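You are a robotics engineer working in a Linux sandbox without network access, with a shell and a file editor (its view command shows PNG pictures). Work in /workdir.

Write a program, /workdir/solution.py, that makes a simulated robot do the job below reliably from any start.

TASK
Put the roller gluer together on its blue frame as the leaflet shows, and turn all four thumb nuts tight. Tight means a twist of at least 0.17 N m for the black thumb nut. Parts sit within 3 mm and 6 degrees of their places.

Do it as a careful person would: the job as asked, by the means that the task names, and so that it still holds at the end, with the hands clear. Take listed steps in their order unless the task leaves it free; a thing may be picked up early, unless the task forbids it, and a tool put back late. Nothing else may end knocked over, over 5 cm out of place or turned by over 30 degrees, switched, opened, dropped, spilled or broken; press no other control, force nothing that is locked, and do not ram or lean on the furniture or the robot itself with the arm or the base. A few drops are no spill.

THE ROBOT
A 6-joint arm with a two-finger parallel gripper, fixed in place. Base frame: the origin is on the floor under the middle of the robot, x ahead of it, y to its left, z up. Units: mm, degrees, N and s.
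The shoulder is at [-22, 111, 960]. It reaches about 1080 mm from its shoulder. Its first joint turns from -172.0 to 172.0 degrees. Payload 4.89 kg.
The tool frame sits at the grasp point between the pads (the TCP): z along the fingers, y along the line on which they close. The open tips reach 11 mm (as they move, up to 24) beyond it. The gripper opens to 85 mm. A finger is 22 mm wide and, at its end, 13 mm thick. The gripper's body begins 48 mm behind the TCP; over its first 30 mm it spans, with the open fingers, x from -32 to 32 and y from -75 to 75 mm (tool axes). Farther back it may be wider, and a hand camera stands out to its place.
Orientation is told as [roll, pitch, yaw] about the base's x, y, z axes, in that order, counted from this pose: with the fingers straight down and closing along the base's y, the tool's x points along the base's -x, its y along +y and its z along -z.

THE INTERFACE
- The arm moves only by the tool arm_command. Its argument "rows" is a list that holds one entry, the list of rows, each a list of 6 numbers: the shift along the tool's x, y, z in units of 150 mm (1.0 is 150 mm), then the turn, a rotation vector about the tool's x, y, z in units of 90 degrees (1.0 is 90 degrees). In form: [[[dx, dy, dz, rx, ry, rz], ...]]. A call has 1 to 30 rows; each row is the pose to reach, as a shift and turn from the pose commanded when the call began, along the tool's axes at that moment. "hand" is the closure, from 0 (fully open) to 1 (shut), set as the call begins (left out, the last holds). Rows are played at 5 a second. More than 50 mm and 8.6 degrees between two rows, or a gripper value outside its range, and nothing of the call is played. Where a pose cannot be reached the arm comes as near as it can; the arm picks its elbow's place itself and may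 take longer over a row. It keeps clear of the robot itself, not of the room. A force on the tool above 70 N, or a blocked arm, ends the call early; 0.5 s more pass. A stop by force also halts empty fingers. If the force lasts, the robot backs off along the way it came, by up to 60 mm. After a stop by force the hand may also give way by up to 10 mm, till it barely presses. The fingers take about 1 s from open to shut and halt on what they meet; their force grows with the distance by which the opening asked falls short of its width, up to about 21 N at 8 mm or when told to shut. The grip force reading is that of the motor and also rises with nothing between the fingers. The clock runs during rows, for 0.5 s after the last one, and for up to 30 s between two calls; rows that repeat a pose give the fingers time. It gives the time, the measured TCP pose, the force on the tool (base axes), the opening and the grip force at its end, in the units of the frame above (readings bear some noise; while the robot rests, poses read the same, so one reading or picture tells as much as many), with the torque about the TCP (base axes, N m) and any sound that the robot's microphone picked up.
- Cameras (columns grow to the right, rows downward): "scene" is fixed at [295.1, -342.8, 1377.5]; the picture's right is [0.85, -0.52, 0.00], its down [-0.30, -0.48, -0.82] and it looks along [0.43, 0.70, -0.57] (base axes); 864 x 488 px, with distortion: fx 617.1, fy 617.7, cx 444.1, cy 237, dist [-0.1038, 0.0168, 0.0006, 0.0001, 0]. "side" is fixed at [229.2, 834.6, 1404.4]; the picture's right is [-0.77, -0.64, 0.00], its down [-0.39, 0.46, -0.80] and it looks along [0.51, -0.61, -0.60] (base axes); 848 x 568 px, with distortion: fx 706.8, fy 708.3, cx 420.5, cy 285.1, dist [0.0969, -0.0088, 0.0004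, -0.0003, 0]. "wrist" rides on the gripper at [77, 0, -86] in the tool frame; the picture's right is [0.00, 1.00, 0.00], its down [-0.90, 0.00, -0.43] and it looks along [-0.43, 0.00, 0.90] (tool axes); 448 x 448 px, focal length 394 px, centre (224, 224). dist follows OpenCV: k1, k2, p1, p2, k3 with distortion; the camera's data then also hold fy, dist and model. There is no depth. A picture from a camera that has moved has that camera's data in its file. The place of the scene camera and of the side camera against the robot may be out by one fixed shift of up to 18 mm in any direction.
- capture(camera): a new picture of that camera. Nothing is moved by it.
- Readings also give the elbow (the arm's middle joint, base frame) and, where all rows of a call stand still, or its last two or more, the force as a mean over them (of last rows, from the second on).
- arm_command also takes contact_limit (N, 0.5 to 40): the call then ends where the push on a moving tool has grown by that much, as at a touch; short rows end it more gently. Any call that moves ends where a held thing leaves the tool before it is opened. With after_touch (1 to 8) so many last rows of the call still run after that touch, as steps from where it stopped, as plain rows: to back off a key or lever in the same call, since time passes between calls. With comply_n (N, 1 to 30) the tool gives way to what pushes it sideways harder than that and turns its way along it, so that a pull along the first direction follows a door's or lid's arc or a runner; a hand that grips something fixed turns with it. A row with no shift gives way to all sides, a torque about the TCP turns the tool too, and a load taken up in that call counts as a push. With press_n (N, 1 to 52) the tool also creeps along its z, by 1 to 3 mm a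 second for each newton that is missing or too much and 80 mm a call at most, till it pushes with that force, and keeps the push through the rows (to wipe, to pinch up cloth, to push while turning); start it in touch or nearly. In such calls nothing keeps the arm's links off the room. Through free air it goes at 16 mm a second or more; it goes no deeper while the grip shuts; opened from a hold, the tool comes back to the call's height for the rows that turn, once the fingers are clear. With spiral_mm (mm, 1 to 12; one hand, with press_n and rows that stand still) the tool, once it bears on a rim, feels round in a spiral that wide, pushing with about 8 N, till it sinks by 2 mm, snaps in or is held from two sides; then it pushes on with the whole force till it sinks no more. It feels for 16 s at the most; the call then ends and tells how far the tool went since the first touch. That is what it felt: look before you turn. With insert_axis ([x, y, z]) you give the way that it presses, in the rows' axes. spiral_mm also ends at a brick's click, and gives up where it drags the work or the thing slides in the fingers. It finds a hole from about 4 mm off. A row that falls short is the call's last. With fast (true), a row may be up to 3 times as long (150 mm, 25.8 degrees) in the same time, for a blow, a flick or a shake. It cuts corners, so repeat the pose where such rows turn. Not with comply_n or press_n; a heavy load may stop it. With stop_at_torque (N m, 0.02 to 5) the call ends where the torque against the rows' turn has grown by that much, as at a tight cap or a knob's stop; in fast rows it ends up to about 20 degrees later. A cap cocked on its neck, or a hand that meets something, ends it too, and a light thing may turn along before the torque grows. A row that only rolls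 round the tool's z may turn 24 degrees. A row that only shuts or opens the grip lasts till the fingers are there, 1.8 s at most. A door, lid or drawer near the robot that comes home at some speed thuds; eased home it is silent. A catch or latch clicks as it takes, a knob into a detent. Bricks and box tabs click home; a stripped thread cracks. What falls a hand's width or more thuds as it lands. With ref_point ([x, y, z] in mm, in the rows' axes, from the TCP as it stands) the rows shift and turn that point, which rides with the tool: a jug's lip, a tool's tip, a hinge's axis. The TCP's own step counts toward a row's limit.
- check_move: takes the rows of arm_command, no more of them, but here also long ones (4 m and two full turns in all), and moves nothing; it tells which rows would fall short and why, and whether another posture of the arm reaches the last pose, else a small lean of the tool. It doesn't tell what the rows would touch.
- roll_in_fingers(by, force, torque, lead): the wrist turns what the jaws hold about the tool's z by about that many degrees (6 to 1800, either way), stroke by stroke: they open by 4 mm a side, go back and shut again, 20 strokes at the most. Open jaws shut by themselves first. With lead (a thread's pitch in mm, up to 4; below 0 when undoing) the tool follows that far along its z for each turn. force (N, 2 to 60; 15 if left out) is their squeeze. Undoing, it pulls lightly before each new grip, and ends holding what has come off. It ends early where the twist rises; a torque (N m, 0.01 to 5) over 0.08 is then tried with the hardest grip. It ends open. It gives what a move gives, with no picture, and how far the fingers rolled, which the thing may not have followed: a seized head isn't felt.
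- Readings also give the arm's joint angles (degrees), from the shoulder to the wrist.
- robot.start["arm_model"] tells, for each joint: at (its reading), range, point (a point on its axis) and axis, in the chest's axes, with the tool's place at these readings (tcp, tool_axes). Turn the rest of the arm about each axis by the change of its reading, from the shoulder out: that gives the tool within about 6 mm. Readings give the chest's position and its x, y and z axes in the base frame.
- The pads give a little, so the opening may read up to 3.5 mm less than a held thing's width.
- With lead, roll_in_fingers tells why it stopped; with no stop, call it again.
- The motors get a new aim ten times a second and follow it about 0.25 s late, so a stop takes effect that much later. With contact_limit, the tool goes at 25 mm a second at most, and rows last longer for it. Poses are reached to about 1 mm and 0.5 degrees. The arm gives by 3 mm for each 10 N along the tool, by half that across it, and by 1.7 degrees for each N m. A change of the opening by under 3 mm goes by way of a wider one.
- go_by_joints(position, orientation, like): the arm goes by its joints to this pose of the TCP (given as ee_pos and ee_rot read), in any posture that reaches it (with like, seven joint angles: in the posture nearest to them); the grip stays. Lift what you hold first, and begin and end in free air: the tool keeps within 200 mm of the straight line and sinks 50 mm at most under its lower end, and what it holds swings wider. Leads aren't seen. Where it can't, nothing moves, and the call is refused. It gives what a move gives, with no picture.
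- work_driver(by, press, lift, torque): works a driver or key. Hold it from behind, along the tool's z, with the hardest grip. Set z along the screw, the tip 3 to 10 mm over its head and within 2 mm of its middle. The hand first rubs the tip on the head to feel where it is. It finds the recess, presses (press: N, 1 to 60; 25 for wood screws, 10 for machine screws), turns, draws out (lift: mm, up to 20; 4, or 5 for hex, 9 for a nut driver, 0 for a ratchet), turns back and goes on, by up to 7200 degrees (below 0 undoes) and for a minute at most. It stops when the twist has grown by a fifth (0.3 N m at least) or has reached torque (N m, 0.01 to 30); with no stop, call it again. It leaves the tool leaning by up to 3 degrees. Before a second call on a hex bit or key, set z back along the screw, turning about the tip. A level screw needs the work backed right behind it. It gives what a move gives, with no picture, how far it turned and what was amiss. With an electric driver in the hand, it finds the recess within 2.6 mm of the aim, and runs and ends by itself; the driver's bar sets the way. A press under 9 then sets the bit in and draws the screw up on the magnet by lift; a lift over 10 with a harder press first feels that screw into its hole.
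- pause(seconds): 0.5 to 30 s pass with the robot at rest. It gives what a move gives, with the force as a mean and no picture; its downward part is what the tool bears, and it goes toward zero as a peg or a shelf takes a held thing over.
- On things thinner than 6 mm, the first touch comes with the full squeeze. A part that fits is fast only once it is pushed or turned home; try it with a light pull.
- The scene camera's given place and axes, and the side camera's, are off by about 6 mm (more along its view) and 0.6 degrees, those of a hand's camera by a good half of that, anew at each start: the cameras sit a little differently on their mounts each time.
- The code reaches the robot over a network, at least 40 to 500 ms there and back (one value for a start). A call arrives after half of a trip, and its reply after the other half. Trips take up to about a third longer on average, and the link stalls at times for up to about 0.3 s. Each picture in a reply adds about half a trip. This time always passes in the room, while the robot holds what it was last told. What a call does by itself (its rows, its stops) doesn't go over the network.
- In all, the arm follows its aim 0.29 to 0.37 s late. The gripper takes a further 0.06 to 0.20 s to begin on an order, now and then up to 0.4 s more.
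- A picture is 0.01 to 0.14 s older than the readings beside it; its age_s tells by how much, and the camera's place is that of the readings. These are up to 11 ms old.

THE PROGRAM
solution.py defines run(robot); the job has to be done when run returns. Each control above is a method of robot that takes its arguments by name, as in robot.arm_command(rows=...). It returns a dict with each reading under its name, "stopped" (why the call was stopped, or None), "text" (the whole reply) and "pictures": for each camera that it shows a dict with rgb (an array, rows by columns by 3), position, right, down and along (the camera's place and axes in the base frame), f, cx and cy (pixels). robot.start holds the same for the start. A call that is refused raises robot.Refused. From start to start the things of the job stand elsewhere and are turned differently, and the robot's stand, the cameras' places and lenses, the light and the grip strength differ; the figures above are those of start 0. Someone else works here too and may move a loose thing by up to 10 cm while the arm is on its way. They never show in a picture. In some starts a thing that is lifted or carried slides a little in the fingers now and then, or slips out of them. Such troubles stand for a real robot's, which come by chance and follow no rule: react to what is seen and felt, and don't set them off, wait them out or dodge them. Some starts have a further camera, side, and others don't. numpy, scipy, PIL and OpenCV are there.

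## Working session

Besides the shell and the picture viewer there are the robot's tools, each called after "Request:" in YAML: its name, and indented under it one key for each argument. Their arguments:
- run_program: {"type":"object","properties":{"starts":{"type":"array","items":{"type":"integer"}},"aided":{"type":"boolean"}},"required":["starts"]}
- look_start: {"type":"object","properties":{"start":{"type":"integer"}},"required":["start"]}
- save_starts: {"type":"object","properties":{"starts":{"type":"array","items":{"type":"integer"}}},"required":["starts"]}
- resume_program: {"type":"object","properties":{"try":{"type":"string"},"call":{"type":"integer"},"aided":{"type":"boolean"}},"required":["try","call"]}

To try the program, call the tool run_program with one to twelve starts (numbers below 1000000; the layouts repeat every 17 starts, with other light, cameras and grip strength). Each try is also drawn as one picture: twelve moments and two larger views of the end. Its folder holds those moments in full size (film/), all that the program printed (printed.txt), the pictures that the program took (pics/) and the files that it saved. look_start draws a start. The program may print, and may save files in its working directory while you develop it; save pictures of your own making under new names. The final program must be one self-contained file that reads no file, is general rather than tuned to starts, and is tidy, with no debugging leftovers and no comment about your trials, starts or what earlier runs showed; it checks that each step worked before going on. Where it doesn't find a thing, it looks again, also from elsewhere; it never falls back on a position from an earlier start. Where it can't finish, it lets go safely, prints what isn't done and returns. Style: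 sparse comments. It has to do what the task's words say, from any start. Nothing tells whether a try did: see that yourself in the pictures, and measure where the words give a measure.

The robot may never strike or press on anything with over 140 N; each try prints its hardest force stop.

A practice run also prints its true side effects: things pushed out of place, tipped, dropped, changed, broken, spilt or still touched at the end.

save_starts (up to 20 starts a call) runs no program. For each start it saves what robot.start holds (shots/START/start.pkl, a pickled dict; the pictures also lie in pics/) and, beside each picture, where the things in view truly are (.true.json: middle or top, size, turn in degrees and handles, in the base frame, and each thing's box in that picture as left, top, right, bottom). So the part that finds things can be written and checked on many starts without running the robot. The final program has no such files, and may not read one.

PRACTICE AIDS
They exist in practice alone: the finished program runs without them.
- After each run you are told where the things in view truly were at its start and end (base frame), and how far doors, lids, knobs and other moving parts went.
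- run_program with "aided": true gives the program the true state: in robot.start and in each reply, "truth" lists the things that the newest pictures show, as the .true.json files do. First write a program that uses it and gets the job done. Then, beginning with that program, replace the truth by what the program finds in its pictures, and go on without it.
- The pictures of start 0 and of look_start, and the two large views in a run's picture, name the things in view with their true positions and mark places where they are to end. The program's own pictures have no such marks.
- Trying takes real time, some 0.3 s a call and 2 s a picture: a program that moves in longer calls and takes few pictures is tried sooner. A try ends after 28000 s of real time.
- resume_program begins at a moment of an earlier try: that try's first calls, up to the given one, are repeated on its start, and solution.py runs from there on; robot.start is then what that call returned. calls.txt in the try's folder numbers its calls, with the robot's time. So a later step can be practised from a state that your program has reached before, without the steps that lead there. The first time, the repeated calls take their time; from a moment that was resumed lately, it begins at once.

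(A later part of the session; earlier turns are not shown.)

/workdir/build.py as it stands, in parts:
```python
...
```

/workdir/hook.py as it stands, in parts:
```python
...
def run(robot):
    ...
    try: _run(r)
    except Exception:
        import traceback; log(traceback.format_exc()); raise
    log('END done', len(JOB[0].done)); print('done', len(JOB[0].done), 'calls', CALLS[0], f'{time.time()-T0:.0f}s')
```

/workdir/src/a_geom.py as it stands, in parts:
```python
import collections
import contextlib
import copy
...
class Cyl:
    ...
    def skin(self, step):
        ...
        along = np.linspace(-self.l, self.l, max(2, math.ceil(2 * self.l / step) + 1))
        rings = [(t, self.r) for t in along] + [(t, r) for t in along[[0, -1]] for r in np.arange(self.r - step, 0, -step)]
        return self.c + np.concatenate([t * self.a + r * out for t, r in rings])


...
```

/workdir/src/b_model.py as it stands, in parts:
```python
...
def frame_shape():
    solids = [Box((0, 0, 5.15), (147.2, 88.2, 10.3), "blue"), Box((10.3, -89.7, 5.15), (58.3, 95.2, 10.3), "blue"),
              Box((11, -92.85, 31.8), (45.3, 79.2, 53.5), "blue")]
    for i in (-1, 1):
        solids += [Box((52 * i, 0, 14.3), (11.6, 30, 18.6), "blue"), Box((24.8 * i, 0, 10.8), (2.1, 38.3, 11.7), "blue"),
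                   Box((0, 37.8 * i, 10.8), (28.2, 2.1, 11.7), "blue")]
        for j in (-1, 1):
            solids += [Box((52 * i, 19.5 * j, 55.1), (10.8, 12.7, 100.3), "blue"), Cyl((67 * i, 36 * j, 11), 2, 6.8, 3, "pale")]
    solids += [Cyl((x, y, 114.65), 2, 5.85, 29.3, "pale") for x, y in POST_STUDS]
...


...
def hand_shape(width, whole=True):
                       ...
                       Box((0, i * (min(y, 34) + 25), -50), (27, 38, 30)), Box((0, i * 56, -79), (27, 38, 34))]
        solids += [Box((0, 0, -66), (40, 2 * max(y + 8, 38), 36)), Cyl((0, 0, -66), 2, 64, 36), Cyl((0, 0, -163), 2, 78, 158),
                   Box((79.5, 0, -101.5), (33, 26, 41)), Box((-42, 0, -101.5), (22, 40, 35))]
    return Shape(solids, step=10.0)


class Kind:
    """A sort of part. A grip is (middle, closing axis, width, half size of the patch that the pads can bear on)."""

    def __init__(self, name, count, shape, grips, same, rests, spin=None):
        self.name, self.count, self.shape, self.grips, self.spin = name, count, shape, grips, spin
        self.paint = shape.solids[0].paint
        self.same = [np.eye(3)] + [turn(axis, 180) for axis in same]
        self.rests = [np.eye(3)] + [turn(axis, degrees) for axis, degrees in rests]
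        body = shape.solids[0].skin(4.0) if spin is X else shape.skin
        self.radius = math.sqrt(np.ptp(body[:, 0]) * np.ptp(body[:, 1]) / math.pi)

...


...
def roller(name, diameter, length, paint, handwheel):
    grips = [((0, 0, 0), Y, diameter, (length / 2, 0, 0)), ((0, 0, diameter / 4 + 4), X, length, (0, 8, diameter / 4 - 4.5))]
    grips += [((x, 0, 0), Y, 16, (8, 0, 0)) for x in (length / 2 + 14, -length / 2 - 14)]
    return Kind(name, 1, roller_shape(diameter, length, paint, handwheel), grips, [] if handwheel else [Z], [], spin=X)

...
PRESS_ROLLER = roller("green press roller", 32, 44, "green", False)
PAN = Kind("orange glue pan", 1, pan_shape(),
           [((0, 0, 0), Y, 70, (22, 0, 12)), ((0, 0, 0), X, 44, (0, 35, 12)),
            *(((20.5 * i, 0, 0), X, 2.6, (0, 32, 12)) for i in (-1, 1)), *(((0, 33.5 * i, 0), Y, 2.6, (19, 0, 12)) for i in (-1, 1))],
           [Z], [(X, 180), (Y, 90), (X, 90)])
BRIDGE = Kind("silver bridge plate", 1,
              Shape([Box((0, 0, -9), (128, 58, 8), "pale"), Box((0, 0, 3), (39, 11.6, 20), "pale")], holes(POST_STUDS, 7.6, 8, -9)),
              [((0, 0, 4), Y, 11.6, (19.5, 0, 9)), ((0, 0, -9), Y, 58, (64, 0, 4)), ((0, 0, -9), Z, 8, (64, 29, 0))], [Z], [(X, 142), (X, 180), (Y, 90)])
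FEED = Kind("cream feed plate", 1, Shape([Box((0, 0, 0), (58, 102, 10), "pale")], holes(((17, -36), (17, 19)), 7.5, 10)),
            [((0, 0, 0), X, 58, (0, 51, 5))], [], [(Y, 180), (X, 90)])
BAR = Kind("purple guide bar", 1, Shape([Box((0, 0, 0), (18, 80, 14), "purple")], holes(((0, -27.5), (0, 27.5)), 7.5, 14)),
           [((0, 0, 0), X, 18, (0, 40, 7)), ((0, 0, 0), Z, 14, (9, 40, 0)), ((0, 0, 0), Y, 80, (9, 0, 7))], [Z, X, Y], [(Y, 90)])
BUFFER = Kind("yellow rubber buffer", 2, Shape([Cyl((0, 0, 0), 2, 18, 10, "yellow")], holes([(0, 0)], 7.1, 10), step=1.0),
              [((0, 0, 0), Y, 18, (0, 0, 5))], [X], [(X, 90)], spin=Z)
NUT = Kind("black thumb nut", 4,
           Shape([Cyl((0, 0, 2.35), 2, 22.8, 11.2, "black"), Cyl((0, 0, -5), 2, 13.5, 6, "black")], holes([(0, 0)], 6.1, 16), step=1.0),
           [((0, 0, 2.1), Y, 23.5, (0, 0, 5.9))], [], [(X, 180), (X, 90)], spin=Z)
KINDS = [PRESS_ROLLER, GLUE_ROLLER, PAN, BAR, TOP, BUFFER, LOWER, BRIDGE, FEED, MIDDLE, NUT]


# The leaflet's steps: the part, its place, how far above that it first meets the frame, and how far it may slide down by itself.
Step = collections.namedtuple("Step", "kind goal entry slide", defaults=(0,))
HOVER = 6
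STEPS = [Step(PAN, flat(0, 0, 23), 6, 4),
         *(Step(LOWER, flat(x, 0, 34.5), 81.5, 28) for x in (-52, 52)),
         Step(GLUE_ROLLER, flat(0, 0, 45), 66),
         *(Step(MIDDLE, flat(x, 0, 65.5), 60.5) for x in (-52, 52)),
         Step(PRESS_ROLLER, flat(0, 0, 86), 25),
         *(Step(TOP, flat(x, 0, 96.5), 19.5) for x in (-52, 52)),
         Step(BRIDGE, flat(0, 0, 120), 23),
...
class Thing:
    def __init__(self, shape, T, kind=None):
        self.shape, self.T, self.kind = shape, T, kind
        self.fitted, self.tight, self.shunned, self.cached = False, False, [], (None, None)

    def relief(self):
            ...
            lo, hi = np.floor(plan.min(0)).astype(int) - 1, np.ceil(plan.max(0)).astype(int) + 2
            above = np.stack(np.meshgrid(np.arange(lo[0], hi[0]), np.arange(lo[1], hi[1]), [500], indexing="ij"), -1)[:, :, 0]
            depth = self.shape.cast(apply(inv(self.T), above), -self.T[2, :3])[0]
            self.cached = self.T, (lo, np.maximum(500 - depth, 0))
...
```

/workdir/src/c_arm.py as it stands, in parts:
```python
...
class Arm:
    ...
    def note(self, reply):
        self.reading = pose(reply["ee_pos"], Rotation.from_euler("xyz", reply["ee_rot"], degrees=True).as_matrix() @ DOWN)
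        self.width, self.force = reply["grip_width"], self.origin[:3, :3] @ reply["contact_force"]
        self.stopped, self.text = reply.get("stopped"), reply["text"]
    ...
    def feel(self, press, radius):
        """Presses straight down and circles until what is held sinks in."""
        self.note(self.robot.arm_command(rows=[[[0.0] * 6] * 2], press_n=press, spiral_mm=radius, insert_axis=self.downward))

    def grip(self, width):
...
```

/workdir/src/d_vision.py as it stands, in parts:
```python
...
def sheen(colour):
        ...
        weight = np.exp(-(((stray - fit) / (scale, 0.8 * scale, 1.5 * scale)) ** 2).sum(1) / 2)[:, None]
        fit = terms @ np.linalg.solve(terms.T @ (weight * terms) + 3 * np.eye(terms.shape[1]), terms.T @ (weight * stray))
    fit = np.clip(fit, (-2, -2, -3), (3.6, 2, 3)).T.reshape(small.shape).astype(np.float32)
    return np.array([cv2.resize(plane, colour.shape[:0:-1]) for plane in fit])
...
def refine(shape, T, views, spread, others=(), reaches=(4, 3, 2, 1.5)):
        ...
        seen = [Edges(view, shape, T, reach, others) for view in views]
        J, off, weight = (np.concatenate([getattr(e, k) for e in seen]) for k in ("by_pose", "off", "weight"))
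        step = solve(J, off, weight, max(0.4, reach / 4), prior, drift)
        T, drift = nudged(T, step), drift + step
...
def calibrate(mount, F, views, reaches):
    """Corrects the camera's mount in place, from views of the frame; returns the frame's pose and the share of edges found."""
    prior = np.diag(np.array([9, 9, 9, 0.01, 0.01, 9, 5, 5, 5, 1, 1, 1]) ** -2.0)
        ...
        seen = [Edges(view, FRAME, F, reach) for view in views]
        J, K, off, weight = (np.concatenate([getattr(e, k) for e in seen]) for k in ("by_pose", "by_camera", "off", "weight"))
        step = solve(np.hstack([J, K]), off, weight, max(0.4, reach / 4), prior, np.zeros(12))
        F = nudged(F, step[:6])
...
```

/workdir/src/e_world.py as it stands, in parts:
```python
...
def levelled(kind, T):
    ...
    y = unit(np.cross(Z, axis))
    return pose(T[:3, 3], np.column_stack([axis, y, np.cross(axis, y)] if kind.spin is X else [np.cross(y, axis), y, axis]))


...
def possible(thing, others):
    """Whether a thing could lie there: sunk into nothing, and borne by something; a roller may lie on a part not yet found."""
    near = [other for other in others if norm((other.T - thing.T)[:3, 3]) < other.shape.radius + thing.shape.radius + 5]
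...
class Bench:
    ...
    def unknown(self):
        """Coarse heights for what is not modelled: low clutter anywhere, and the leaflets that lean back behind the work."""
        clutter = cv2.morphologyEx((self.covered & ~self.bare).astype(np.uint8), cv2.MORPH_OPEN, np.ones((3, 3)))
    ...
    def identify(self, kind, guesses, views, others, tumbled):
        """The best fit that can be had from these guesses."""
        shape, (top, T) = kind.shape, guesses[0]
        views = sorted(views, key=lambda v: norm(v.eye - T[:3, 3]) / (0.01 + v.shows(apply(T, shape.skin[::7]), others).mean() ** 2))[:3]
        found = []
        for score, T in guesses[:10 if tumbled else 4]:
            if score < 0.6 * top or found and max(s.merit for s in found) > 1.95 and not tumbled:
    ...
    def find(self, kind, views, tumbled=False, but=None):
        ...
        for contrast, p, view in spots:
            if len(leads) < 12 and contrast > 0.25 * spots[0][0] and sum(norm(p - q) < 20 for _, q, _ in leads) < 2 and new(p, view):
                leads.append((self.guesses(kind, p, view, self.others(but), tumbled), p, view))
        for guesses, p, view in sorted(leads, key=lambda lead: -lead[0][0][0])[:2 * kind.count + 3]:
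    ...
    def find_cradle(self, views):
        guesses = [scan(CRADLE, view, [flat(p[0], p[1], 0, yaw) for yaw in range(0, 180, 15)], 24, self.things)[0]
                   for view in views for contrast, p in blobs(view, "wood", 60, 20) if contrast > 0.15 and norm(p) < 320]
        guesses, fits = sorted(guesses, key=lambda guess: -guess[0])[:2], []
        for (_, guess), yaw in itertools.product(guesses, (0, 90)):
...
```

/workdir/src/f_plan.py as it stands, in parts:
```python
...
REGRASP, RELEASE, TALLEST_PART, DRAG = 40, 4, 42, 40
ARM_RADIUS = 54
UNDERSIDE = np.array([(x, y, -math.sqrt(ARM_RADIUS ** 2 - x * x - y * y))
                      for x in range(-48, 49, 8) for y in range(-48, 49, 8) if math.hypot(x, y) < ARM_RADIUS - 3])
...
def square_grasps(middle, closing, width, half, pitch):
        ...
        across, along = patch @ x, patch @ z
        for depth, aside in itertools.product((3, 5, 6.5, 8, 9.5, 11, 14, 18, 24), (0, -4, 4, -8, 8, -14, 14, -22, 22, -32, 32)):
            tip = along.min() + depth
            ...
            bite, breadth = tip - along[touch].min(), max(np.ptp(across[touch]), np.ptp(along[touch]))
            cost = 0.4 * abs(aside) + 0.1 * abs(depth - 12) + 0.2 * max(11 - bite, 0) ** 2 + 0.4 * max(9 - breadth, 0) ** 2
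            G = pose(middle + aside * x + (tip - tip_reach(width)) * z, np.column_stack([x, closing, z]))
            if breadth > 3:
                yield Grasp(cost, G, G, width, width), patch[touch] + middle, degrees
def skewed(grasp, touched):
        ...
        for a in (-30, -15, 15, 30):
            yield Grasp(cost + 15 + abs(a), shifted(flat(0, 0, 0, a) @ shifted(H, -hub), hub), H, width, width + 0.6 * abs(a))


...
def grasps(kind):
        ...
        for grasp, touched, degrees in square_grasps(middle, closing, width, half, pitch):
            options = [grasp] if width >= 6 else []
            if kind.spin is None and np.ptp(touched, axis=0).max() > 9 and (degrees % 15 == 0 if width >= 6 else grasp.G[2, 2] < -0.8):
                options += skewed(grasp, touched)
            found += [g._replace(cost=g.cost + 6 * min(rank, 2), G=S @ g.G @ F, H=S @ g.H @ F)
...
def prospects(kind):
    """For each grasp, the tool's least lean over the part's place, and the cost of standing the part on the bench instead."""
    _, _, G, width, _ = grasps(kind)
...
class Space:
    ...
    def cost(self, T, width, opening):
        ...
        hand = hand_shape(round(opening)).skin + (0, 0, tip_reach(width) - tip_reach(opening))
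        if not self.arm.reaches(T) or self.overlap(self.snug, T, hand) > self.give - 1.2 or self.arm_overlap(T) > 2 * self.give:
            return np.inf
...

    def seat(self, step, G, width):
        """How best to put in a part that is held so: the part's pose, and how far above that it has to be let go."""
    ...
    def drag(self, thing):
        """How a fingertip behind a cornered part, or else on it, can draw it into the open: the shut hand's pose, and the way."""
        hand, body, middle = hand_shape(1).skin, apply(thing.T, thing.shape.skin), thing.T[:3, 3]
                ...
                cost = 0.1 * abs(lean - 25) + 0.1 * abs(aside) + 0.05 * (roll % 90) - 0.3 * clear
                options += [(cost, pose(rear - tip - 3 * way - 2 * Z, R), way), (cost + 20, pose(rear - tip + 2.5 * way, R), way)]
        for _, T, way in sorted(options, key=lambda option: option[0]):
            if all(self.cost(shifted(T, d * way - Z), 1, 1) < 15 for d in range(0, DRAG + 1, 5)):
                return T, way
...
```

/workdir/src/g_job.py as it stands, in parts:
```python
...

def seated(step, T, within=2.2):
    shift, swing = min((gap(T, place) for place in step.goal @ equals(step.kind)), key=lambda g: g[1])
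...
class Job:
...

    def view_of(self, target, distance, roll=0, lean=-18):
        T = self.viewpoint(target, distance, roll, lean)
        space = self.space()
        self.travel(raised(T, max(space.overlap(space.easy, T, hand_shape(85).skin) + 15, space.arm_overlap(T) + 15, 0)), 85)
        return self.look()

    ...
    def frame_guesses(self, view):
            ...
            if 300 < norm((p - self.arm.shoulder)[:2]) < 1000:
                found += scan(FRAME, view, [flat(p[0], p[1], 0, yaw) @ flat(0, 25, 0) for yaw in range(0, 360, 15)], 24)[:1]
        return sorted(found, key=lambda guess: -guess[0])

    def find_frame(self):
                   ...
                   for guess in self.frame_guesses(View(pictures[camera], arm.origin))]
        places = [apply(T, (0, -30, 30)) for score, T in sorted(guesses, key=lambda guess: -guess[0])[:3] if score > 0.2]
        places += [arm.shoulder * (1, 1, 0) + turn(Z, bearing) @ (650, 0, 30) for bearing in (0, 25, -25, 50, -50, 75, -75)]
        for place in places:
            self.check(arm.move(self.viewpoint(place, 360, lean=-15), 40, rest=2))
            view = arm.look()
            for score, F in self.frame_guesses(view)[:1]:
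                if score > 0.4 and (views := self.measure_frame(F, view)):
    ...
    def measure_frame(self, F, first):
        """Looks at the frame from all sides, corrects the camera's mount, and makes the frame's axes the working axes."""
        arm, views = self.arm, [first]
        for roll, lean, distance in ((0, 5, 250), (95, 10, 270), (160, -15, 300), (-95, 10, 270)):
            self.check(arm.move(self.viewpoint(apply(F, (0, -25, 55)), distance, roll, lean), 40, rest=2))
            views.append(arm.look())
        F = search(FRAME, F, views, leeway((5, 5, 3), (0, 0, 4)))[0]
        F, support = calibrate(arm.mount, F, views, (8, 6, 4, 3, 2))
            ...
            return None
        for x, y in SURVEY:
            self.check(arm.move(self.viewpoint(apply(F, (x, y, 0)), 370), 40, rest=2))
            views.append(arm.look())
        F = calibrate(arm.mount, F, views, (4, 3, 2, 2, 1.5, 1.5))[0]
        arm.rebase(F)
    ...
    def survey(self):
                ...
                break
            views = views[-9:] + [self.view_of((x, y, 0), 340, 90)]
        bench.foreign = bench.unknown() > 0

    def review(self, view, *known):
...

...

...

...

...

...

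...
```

```bash
cd /workdir && cp -r src src_before_tidy && python - <<'EOF'
from ed import *
A,B,C,D,E,F,G=['src/'+n for n in 'a_geom.py b_model.py c_arm.py d_vision.py e_world.py f_plan.py g_job.py'.split()]
sub(A,'import collections\n','''"""Puts the roller gluer together on its blue frame and turns its four thumb nuts tight.

The hand's camera finds the frame and the parts by fitting solid models to its pictures. Each part is then
gripped, measured in the fingers, lowered by feel, and looked at in its place before the next is begun.
Lengths are in mm and angles in degrees; poses are 4 x 4 matrices, in the frame's axes once it has been found.
"""
import collections
''')
sub(A,'''        rings = [(t, self.r) for t in along] + [(t, r) for t in along[[0, -1]] for r in np.arange(self.r - step, 0, -step)]
''','''        rings = [(t, self.r) for t in along]
        rings += [(t, r) for t in along[[0, -1]] for r in np.arange(self.r - step, 0, -step)]
''')
sub(B,'''        solids += [Box((52 * i, 0, 14.3), (11.6, 30, 18.6), "blue"), Box((24.8 * i, 0, 10.8), (2.1, 38.3, 11.7), "blue"),
''','''        solids += [Box((52 * i, 0, 14.3), (11.6, 30, 18.6), "blue"),
                   Box((24.8 * i, 0, 10.8), (2.1, 38.3, 11.7), "blue"),
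''')
sub(B,'''"blue"), Cyl((67 * i, 36 * j, 11), 2, 6.8, 3, "pale")]''','''"blue"),
                       Cyl((67 * i, 36 * j, 11), 2, 6.8, 3, "pale")]''')
sub(B,'''Cyl((0, 0, -66), 2, 64, 36), Cyl((0, 0, -163), 2, 78, 158),
                   Box((79.5''','''Cyl((0, 0, -66), 2, 64, 36),
                   Cyl((0, 0, -163), 2, 78, 158), Box((79.5''')
sub(B,'''(length / 2, 0, 0)), ((0, 0, diameter / 4 + 4)''','''(length / 2, 0, 0)),
             ((0, 0, diameter / 4 + 4)''')
between(B,'PAN = Kind(','KINDS = [','''PAN = Kind("orange glue pan", 1, pan_shape(),
           [((0, 0, 0), Y, 70, (22, 0, 12)), ((0, 0, 0), X, 44, (0, 35, 12)),
            *(((20.5 * i, 0, 0), X, 2.6, (0, 32, 12)) for i in (-1, 1)),
            *(((0, 33.5 * i, 0), Y, 2.6, (19, 0, 12)) for i in (-1, 1))],
           same=[Z], rests=[(X, 180), (Y, 90), (X, 90)])
BRIDGE = Kind("silver bridge plate", 1,
              Shape([Box((0, 0, -9), (128, 58, 8), "pale"), Box((0, 0, 3), (39, 11.6, 20), "pale")],
                    holes(POST_STUDS, 7.6, 8, -9)),
              [((0, 0, 4), Y, 11.6, (19.5, 0, 9)), ((0, 0, -9), Y, 58, (64, 0, 4))],
              same=[Z], rests=[(X, 142), (X, 180), (Y, 90)])
FEED = Kind("cream feed plate", 1,
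            Shape([Box((0, 0, 0), (58, 102, 10), "pale")], holes(((17, -36), (17, 19)), 7.5, 10)),
            [((0, 0, 0), X, 58, (0, 51, 5))],
            same=[], rests=[(Y, 180), (X, 90)])
BAR = Kind("purple guide bar", 1,
           Shape([Box((0, 0, 0), (18, 80, 14), "purple")], holes(((0, -27.5), (0, 27.5)), 7.5, 14)),
           [((0, 0, 0), X, 18, (0, 40, 7)), ((0, 0, 0), Z, 14, (9, 40, 0)), ((0, 0, 0), Y, 80, (9, 0, 7))],
           same=[Z, X, Y], rests=[(Y, 90)])
BUFFER = Kind("yellow rubber buffer", 2,
              Shape([Cyl((0, 0, 0), 2, 18, 10, "yellow")], holes([(0, 0)], 7.1, 10), step=1.0),
              [((0, 0, 0), Y, 18, (0, 0, 5))],
              same=[X], rests=[(X, 90)], spin=Z)
NUT = Kind("black thumb nut", 4,
           Shape([Cyl((0, 0, 2.35), 2, 22.8, 11.2, "black"), Cyl((0, 0, -5), 2, 13.5, 6, "black")],
                 holes([(0, 0)], 6.1, 16), step=1.0),
           [((0, 0, 2.1), Y, 23.5, (0, 0, 5.9))],
           same=[], rests=[(X, 180), (X, 90)], spin=Z)
''')
sub(B,'''    """A sort of part. A grip is (middle, closing axis, width, half size of the patch that the pads can bear on)."""
''','''    """A sort of part.

    grips: (middle, closing axis, width, half size of the patch that the pads can bear on)
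    same: axes about which a half turn changes nothing
    rests: the turns by which it can lie other than upright
    spin: the axis of a round part
    """
''')
sub(B,'''

# The leaflet's steps: the part, its place, how far above that it first meets the frame, and how far it may slide down by itself.
''','''
# The leaflet's steps: the part, its place, how far above that it first meets the frame, and how far it may be
# left to slide down by itself.
''')
sub(B,'''            above = np.stack(np.meshgrid(np.arange(lo[0], hi[0]), np.arange(lo[1], hi[1]), [500], indexing="ij"), -1)[:, :, 0]
''','''            above = np.stack(np.meshgrid(*map(np.arange, lo, hi), [500], indexing="ij"), -1)[:, :, 0]
''')
sub(C,'''        self.reading = pose(reply["ee_pos"], Rotation.from_euler("xyz", reply["ee_rot"], degrees=True).as_matrix() @ DOWN)
''','''        R = Rotation.from_euler("xyz", reply["ee_rot"], degrees=True).as_matrix() @ DOWN
        self.reading = pose(reply["ee_pos"], R)
''')
sub(C,'''        self.note(self.robot.arm_command(rows=[[[0.0] * 6] * 2], press_n=press, spiral_mm=radius, insert_axis=self.downward))
''','''        still = [[0.0] * 6] * 2
        self.note(self.robot.arm_command(rows=[still], press_n=press, spiral_mm=radius, insert_axis=self.downward))
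''')
sub(D,'''        fit = terms @ np.linalg.solve(terms.T @ (weight * terms) + 3 * np.eye(terms.shape[1]), terms.T @ (weight * stray))
''','''        normal = terms.T @ (weight * terms) + 3 * np.eye(terms.shape[1])
        fit = terms @ np.linalg.solve(normal, terms.T @ (weight * stray))
''')
sub(D,'''"""Corrects the camera's mount in place, from views of the frame; returns the frame's pose and the share of edges found."""''',
'''"""Corrects the camera's mount from views of the frame; returns the frame's pose and the share of edges found."""''')
sub(D,'''        J, K, off, weight = (np.concatenate([getattr(e, k) for e in seen]) for k in ("by_pose", "by_camera", "off", "weight"))
''','''        J, K, off, weight = map(np.concatenate, zip(*((e.by_pose, e.by_camera, e.off, e.weight) for e in seen)))
''')
sub(D,'''        J, off, weight = (np.concatenate([getattr(e, k) for e in seen]) for k in ("by_pose", "off", "weight"))
''','''        J, off, weight = map(np.concatenate, zip(*((e.by_pose, e.off, e.weight) for e in seen)))
''')
sub(E,'''    return pose(T[:3, 3], np.column_stack([axis, y, np.cross(axis, y)] if kind.spin is X else [np.cross(y, axis), y, axis]))
''','''    axes = [axis, y, np.cross(axis, y)] if kind.spin is X else [np.cross(y, axis), y, axis]
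    return pose(T[:3, 3], np.column_stack(axes))
''')
sub(E,'''"""Whether a thing could lie there: sunk into nothing, and borne by something; a roller may lie on a part not yet found."""''',
'''"""Whether a thing could lie there, neither sunk nor floating; a roller may lie on a part not yet found."""''')
sub(E,'''"""Coarse heights for what is not modelled: low clutter anywhere, and the leaflets that lean back behind the work."""''',
'''"""Coarse heights for what is not modelled: low clutter, and the leaflets that lean back behind the work."""''')
sub(E,'''        shape, (top, T) = kind.shape, guesses[0]
        views = sorted(views, key=lambda v: norm(v.eye - T[:3, 3]) / (0.01 + v.shows(apply(T, shape.skin[::7]), others).mean() ** 2))[:3]
''','''        shape, (top, T) = kind.shape, guesses[0]
        points = apply(T, shape.skin[::7])
        views = sorted(views, key=lambda v: norm(v.eye - T[:3, 3]) / (0.01 + v.shows(points, others).mean() ** 2))[:3]
''')
sub(E,'''            if len(leads) < 12 and contrast > 0.25 * spots[0][0] and sum(norm(p - q) < 20 for _, q, _ in leads) < 2 and new(p, view):
''','''            if len(leads) == 12 or contrast <= 0.25 * spots[0][0]:
                break
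            if sum(norm(p - q) < 20 for _, q, _ in leads) < 2 and new(p, view):
''')
sub(E,'''                   for view in views for contrast, p in blobs(view, "wood", 60, 20) if contrast > 0.15 and norm(p) < 320]''',
'''                   for view in views for contrast, p in blobs(view, "wood", 60, 20)
                   if contrast > 0.15 and norm(p) < 320]''')
sub(F,'''ARM_RADIUS = 54
''','''GRIP_DEPTHS, GRIP_OFFSETS = (3, 5, 6.5, 8, 9.5, 11, 14, 18, 24), (0, -4, 4, -8, 8, -14, 14, -22, 22, -32, 32)
ARM_RADIUS = 54
''')
sub(F,'itertools.product((3, 5, 6.5, 8, 9.5, 11, 14, 18, 24), (0, -4, 4, -8, 8, -14, 14, -22, 22, -32, 32)):','itertools.product(GRIP_DEPTHS, GRIP_OFFSETS):')
sub(F,'''            cost = 0.4 * abs(aside) + 0.1 * abs(depth - 12) + 0.2 * max(11 - bite, 0) ** 2 + 0.4 * max(9 - breadth, 0) ** 2
''','''            cost = 0.4 * abs(aside) + 0.1 * abs(depth - 12)
            cost += 0.2 * max(11 - bite, 0) ** 2 + 0.4 * max(9 - breadth, 0) ** 2
''')
sub(F,'''            yield Grasp(cost + 15 + abs(a), shifted(flat(0, 0, 0, a) @ shifted(H, -hub), hub), H, width, width + 0.6 * abs(a))
''','''            G = shifted(flat(0, 0, 0, a) @ shifted(H, -hub), hub)
            yield Grasp(cost + 15 + abs(a), G, H, width, width + 0.6 * abs(a))
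''')
sub(F,'''            options = [grasp] if width >= 6 else []
            if kind.spin is None and np.ptp(touched, axis=0).max() > 9 and (degrees % 15 == 0 if width >= 6 else grasp.G[2, 2] < -0.8):
''','''            options, skewable = ([grasp], degrees % 15 == 0) if width >= 6 else ([], grasp.G[2, 2] < -0.8)
            if skewable and kind.spin is None and np.ptp(touched, axis=0).max() > 9:
''')
sub(F,'''"""For each grasp, the tool's least lean over the part's place, and the cost of standing the part on the bench instead."""''',
'''"""For each grasp, the tool's least lean over the part's place, and the cost of standing it on the bench instead."""''')
between(F,'        if not self.arm.reaches(T) or self.overlap(self.snug, T, hand)','    def seat(self','''        if not self.arm.reaches(T) or self.overlap(self.snug, T, hand) > self.give - 1.2:
            return np.inf
        arm_overlap = self.arm_overlap(T)
        if arm_overlap > 2 * self.give:
            return np.inf
        tight = 4 * (self.overlap(self.easy, T, hand) > -1.2) + max(arm_overlap + 15, 0)
        return tight + max(30 - self.arm.slack(T), 0) / 4 + (self.arm.roll(T) / 110) ** 2

''')
sub(F,'''"""How a fingertip behind a cornered part, or else on it, can draw it into the open: the shut hand's pose, and the way."""''',
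'''"""The shut hand's pose with a fingertip behind a part, or else on it, and the way to draw it into the open."""''')
sub(F,'''                options += [(cost, pose(rear - tip - 3 * way - 2 * Z, R), way), (cost + 20, pose(rear - tip + 2.5 * way, R), way)]
''','''                options += [(cost, pose(rear - tip - 3 * way - 2 * Z, R), way),
                            (cost + 20, pose(rear - tip + 2.5 * way, R), way)]
''')
sub(G,'''        T = self.viewpoint(target, distance, roll, lean)
        space = self.space()
        self.travel(raised(T, max(space.overlap(space.easy, T, hand_shape(85).skin) + 15, space.arm_overlap(T) + 15, 0)), 85)
''','''        T, space = self.viewpoint(target, distance, roll, lean), self.space()
        overlap = max(space.overlap(space.easy, T, hand_shape(85).skin), space.arm_overlap(T))
        self.travel(raised(T, max(overlap + 15, 0)), 85)
''')
sub(G,'''                found += scan(FRAME, view, [flat(p[0], p[1], 0, yaw) @ flat(0, 25, 0) for yaw in range(0, 360, 15)], 24)[:1]
''','''                poses = [flat(p[0], p[1], 0, yaw) @ flat(0, 25, 0) for yaw in range(0, 360, 15)]
                found.append(scan(FRAME, view, poses, 24)[0])
''')
sub(G,'''        places = [apply(T, (0, -30, 30)) for score, T in sorted(guesses, key=lambda guess: -guess[0])[:3] if score > 0.2]
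        places += [arm.shoulder * (1, 1, 0) + turn(Z, bearing) @ (650, 0, 30) for bearing in (0, 25, -25, 50, -50, 75, -75)]
''','''        guesses.sort(key=lambda guess: -guess[0])
        places = [apply(T, (0, -30, 30)) for score, T in guesses[:3] if score > 0.2]
        places += [arm.shoulder * (1, 1, 0) + turn(Z, a) @ (650, 0, 30) for a in (0, 25, -25, 50, -50, 75, -75)]
''')
sub(G,'''"""Looks at the frame from all sides, corrects the camera's mount, and makes the frame's axes the working axes."""''',
'''"""Looks at the frame from all sides, corrects the camera's mount, and makes the frame's axes the working ones."""''')
sub(G,'''                if stencil.share > 0.7 and stencil.score(thing.T[None])[0] < 0.3 and not self.bench.follow(thing, [view]):
''','''                amiss = stencil.share > 0.7 and stencil.score(thing.T[None])[0] < 0.3
                if amiss and not self.bench.follow(thing, [view]):
''')
sub(G,'''        arm.play([arm.tool] * 3 + arm.line(arm.tool, shifted(arm.tool, DRAG * way), 2.5), press_n=3, insert_axis=arm.downward)
''','''        stroke = arm.line(arm.tool, shifted(arm.tool, DRAG * way), 2.5)
        arm.play([arm.tool] * 3 + stroke, press_n=3, insert_axis=arm.downward)
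''')
sub(G,'''"""Moves away one of the neighbours that keep the hand from a part, unless it has to be drawn out of a corner."""''',
'''"""Draws a part out of its corner, or moves away one of the neighbours that keep the hand from it."""''')
sub(G,'''            points = np.vstack([points, apply(raised(seat.place, seat.above) @ plan.H, hand_shape(round(plan.width + RELEASE)).skin)])
''','''            hand = hand_shape(round(plan.width + RELEASE)).skin
            points = np.vstack([points, apply(raised(seat.place, seat.above) @ plan.H, hand)])
''')
sub(G,'''        plans = [(space.pick(thing, step, site), thing) for thing in self.bench.loose(step.kind) if not self.bench.pinned(thing)]
        plans = [(plan, thing) for plan, thing in plans if plan]
''','''        plans = [(plan, thing) for thing in self.bench.loose(step.kind)
                 if not self.bench.pinned(thing) and (plan := space.pick(thing, step, site))]
''')
sub(G,'''        options = [arm.within_reach(shifted(arm.tool, 65 * Z + arm.tool[:3, :2] @ (x, y))) for x in (0, -30) for y in (0, 50, -50)]
''','''        options = [arm.within_reach(shifted(arm.tool, 65 * Z + arm.tool[:3, :2] @ aside))
                   for aside in itertools.product((0, -30), (0, 50, -50))]
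''')
sub(G,'''        self.travel(min(options, key=lambda T: gap(T, arm.tool)[0] / 400 - arm.would_show(T, points, others)), max(arm.width, 60))
''','''        best = min(options, key=lambda T: gap(T, arm.tool)[0] / 400 - arm.would_show(T, points, others))
        self.travel(best, max(arm.width, 60))
''')
sub(G,'''"""After an upset: notes the loss of the held part, and puts it down on bare bench if the fingers caught it askew."""''',
'''"""Notes the loss of the held part, and puts it down on bare bench if the fingers have caught it askew."""''')
EOF
grep -n '.\{121,\}' src/*.py | cut -c1-170; python build.py; OMP_NUM_THREADS=1 python t19.py '[(9,9),(12,12),(3,3)]'
```

```text
src/b_model.py:72:                   Cyl((0, 0, -163), 2, 78, 158), Box((79.5, 0, -101.5), (33, 26, 41)), Box((-42, 0, -101.5), (22, 40, 35))]
src/g_job.py:113:        """Looks at the frame from all sides, corrects the camera's mount, and makes the frame's axes the working ones."""
1839 lines
9 9 ['1:SHOVE yellow rubber buffer [1. 0.] t52 z8.0'] 74
12 12 ['1:glue pan c115 w3 t32>aside', '1:glue roller c11 w17 t2>aside', '3:lower bearing c33 w19 t25', '6:middle bearing c54 w34 t15>aside', '7:press roller c46 w44 t0', '9:top bearing c54 w34 t15>aside', '12:rubber buffer c60 w18 t25', '16:guide bar c51 w18 t25'] 61
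3 3 ['1:glue pan c55 w44 t15>aside', '10:rubber buffer c6 w18 t0>aside'] 30
```

```bash
cd /workdir && python - <<'EOF'
from ed import *
A,B,C,D,E,F,G=['src/'+n for n in 'a_geom.py b_model.py c_arm.py d_vision.py e_world.py f_plan.py g_job.py'.split()]
sub(B,'''Cyl((0, 0, -163), 2, 78, 158), Box((79.5, 0, -101.5), (33, 26, 41)), Box((-42''','''Cyl((0, 0, -163), 2, 78, 158), Box((79.5, 0, -101.5), (33, 26, 41)),
                   Box((-42''')
sub(G,'''"""Looks at the frame from all sides, corrects the camera's mount, and makes the frame's axes the working ones."""''',
'''"""Looks at the frame from all sides, corrects the camera's mount, and takes up the frame's axes."""''')
sub(G,'''    def view_of(self, target''','''    def glance(self, *aim):
        """A view from high up, for as long as the bench is not known."""
        arm = self.arm
        if not arm.move(self.viewpoint(*aim), 40, rest=2):
            arm.move(arm.within_reach(raised(arm.tool, 30)), 10, rest=2)
        return arm.look()

    def view_of(self, target''')
sub(G,'''            self.check(arm.move(self.viewpoint(place, 360, lean=-15), 40, rest=2))
            view = arm.look()
''','''            view = self.glance(place, 360, 0, -15)
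''')
sub(G,'''            self.check(arm.move(self.viewpoint(apply(F, (0, -25, 55)), distance, roll, lean), 40, rest=2))
            views.append(arm.look())
''','''            views.append(self.glance(apply(F, (0, -25, 55)), distance, roll, lean))
''')
sub(G,'''        for x, y in SURVEY:
            self.check(arm.move(self.viewpoint(apply(F, (x, y, 0)), 370), 40, rest=2))
            views.append(arm.look())
''','''        views += [self.glance(apply(F, (x, y, 0)), 370) for x, y in SURVEY]
''')
sub(G,'''            views = views[-9:] + [self.view_of((x, y, 0), 340, 90)]
''','''            with contextlib.suppress(Upset):
                views = views[-9:] + [self.view_of((x, y, 0), 340, 90)]
''')
sub(G,'''        if self.inspect(step, nut) and not nut.fitted:
            raise Unfinished("a thumb nut does not screw down tight")
''','''        self.inspect(step, nut)
''')
between(G,'    def let_go(self','    def tighten(self','''    def let_go(self, step, seat):
        thing = self.release(self.grip_width + 1 + RELEASE)
        if step.kind is NUT:
            thing.T = raised(seat.place, step.entry)
            self.tighten(step, thing)
        else:
            thing.T = seat.place
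            self.inspect(step, thing)

''')
sub(G,'''"""Looks whether the part has stayed in its place; False if it is nowhere near."""''','''"""Looks whether the part has stayed in its place, from a second side if need be."""''')
sub(G,'''            if self.accept(step, thing):
                return True
        views, thing.T = views + [self.second_view(thing, views[0])], expected
        if not self.bench.follow(thing, views, free=True):
            self.bench.lose(thing)
            return False
        self.accept(step, thing)
        return True
''','''            if self.accept(step, thing):
                return
        views, thing.T = views + [self.second_view(thing, views[0])], expected
        if self.bench.follow(thing, views, free=True):
            self.accept(step, thing)
        else:
            self.bench.lose(thing)
''')
sub(G,'if seated(step, thing.T) and (thing.tight or step.kind is not NUT):','if seated(step, thing.T, 3.0 if thing.tight else 2.2) and (thing.tight or step.kind is not NUT):')
sub(G,'def seated(step, T, within=2.2):','def seated(step, T, within):')
sub(B,'''        self.fitted, self.tight, self.shunned, self.cached = False, False, [], (None, None)
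''','''        self.fitted, self.tight, self.moves, self.shunned, self.cached = False, False, 0, [], (None, None)
''')
sub(G,'''        thing.T = rested(thing.kind, raised(thing.T, -apply(thing.T, thing.shape.skin)[:, 2].min()))
''','''        thing.T = rested(thing.kind, raised(thing.T, -apply(thing.T, thing.shape.skin)[:, 2].min()))
        thing.moves += 1
''')
sub(G,'if other is not thing and norm((other.T - step.goal)[:2, 3]) < 190:','if other is not thing and other.moves < 3 and norm((other.T - step.goal)[:2, 3]) < 190:')
sub(G,'''    except (Unfinished, Upset, robot.Refused) as why:
        print(f"Stopped: {str(why) or 'a move ended early'}.")''','''    except Exception as why:
        print(f"Stopped: {str(why) or type(why).__name__}.")''')
sub('t19.py','job.held.T=rested(job.held.kind,job.parking()); job.held=None','t=job.held; P=job.parking(); t.T=rested(t.kind,raised(P,-apply(P,t.shape.skin)[:,2].min())); t.moves+=1; job.held=None')
sub('hook.py','''    except Exception:
        import traceback; log(traceback.format_exc()); raise
''','''    except Exception:
        import traceback; log(traceback.format_exc()); raise
''')
open('hook.py','a').write('''_work = Job.work
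def work(self):
    try: _work(self)
    except Unfinished: raise
    except Exception:
        import traceback; log(traceback.format_exc()); raise
Job.work = work
''')
EOF
python build.py; cat > t22.py <<'EOF'
# gaps and spread of parts in the real layouts
from t19 import *
for j in range(17):
    if not os.path.exists(f'cache/things{j}.pkl'): continue
    th=pickle.load(open(f'cache/things{j}.pkl','rb'))
    T=[Thing(FRAME,np.eye(4))]+[Thing(KN[n].shape if n else CRADLE,T,KN.get(n)) for n,T in th[1:]]
    F=pickle.load(open(f'cache/{j}.pkl','rb'))[0]; job=Job(Fake(ld.start(j))); job.arm.rebase(F)
    P=np.array([t.T[:3,3] for t in T[2:]])
    gf=sorted(round(apart(t,T[0])) for t in T[2:])[:3]
    gg=sorted(round(apart(a,b)) for a,b in itertools.combinations(T[2:],2) if a.kind.spin is not X and b.kind.spin is not X)[:3]
    gc=sorted(round(apart(t,T[1])) for t in T[2:] if t.kind.spin is not X)[:2]
    print(j,P.min(0)[:2].round(),P.max(0)[:2].round(),'frame',gf,'pair',gg,'cradle',gc,'far',np.linalg.norm((P-job.arm.shoulder)[:,:2],axis=1).max().round(),'sh',job.arm.shoulder.round(),[t.T[:3,3].round() for t in T[2:] if t.kind in (BRIDGE,PAN)])
EOF
OMP_NUM_THREADS=1 python t22.py | sed 's/array//g; s/  */ /g'
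```

```text
1844 lines
0 [-278. -129.] [217. 252.] frame [4, 20, 27] pair [19, 27, 34] cradle [39, 57] far 928.0 sh [ 256. -615. 219.] [([-176., 16., 12.]), ([217., 155., 13.])]
1 [-264. -155.] [217. 226.] frame [16, 17, 18] pair [35, 40, 42] cradle [28, 39] far 799.0 sh [ 155. -516. 219.] [([-216., 192., 12.]), ([210., 138., 13.])]
2 [-271. -139.] [265. 252.] frame [1, 24, 29] pair [22, 24, 25] cradle [51, 60] far 862.0 sh [ 205. -515. 219.] [([-198., 18., 12.]), ([210., 176., 13.])]
3 [-248. -140.] [228. 191.] frame [20, 21, 28] pair [24, 25, 26] cradle [24, 49] far 959.0 sh [ 155. -714. 219.] [([-161., 191., 12.]), ([217., 143., 13.])]
4 [-268. -156.] [220. 240.] frame [20, 32, 34] pair [25, 25, 26] cradle [36, 41] far 997.0 sh [ 305. -666. 220.] [([-192., 115., 12.]), ([220., 193., 13.])]
5 [-272. -154.] [223. 224.] frame [1, 18, 29] pair [22, 29, 29] cradle [17, 39] far 974.0 sh [ 206. -665. 220.] [([-226., 208., 12.]), ([223., 148., 13.])]
7 [-233. -163.] [216. 237.] frame [3, 14, 27] pair [31, 32, 33] cradle [33, 33] far 1025.0 sh [ 304. -665. 219.] [([-233., 207., 12.]), ([216., 99., 13.])]
8 [-245. -159.] [229. 241.] frame [6, 33, 37] pair [19, 32, 33] cradle [24, 25] far 908.0 sh [ 306. -565. 218.] [([-245., 156., 12.]), ([208., 193., 13.])]
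9 [-230. -131.] [212. 194.] frame [9, 17, 28] pair [20, 20, 20] cradle [31, 51] far 789.0 sh [ 204. -516. 219.] [([-218., 142., 12.]), ([212., 18., 13.])]
10 [-252. -155.] [220. 249.] frame [21, 24, 39] pair [22, 32, 38] cradle [41, 44] far 997.0 sh [ 255. -665. 220.] [([-252., -96., 12.]), ([212., 111., 13.])]
11 [-259. -162.] [212. 249.] frame [1, 6, 13] pair [30, 32, 33] cradle [48, 54] far 867.0 sh [ 496. -374. 219.] [([-183., 165., 12.]), ([212., 84., 13.])]
12 [-273. -154.] [191. 236.] frame [1, 3, 6] pair [14, 30, 36] cradle [14, 29] far 1065.0 sh [ 355. -716. 219.] [([-224., 178., 12.]), ([187., 147., 13.])]
13 [-250. -140.] [202. 236.] frame [1, 26, 26] pair [20, 22, 27] cradle [18, 45] far 1035.0 sh [ 356. -616. 220.] [([-233., 236., 12.]), ([202., 146., 13.])]
14 [-265. -164.] [253. 246.] frame [2, 5, 42] pair [19, 26, 30] cradle [20, 27] far 813.0 sh [545. 74. 220.] [([-247., 131., 12.]), ([208., 129., 13.])]
15 [-253. -149.] [237. 239.] frame [3, 10, 10] pair [30, 31, 31] cradle [27, 38] far 988.0 sh [ 255. -666. 219.] [([-110., -89., 12.]), ([141., 194., 13.])]
16 [-270. -157.] [200. 252.] frame [1, 3, 17] pair [16, 22, 26] cradle [18, 30] far 904.0 sh [ 155. -615. 219.] [([-260., -119., 12.]), ([200., 125., 13.])]
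```

```bash
cd /workdir && cat > t23.py <<'EOF'
# planning dry run on random layouts: t23.py from to
from t19 import *
JS=[j for j in range(17) if os.path.exists(f'cache/things{j}.pkl')]
def scatter(seed):
    rng=np.random.default_rng(seed)
    def moves(job):
        B=job.bench
        for t in B.loose():
            m=cv2.dilate((B.heights([t],False)>0).astype('u1'),np.ones((41,41)))[::COARSE,::COARSE]>0
            B.bare|=m; B.covered&=~m
        parts=sorted([t for t in B.loose() if t.kind.spin is not X],key=lambda t:-t.shape.radius)
        B.things=B.others(*parts)
        for t in parts:
            for n in range(3000):
                x,y=rng.uniform((-275,-160),(240,250))
                if t.kind is BRIDGE: x,y=rng.uniform((140,10),(225,195))
                t.T=t.kind.resting(turn(Z,rng.uniform(0,360) if t.kind is not BRIDGE else rng.normal(85,12)),x,y)
                p=apply(t.T,t.shape.skin)
                if p[:,1].min()<-176 or p[:,1].max()>272: continue
                near=[o for o in B.things if norm((o.T-t.T)[:3,3])<o.shape.radius+t.shape.radius+20]
                if all(min(apart(t,o),apart(o,t))>(3 if o.shape is FRAME else 15) for o in near) and lookup(B.heights(B.things,False),p).max()==0: break
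            B.things.append(t)
    return moves
if __name__=='__main__':
  for seed in range(int(sys.argv[1]),int(sys.argv[2])):
    rng=np.random.default_rng(seed+999); j=int(rng.choice(JS)); i=int(rng.choice(JS)); t=time.time()
    try: out=dry(j,i,scatter(seed))
    except Exception: import traceback; out=traceback.format_exc()
    print(seed,j,i,[o for o in out if not o.split(':')[0].isdigit() or 'SHOVE' in o or 'aside' in o or int(o.split(' c')[-1].split()[0])>50] if isinstance(out,list) else out,round(time.time()-t),flush=True)
EOF
(OMP_NUM_THREADS=1 nohup nice python t23.py 0 70 > t23.log 2>&1 &) ; sleep 100; cat t23.log; python build.py hook.py
```

```text
0 14 13 [] 60
1 3 9 [] 15
1998 lines
```

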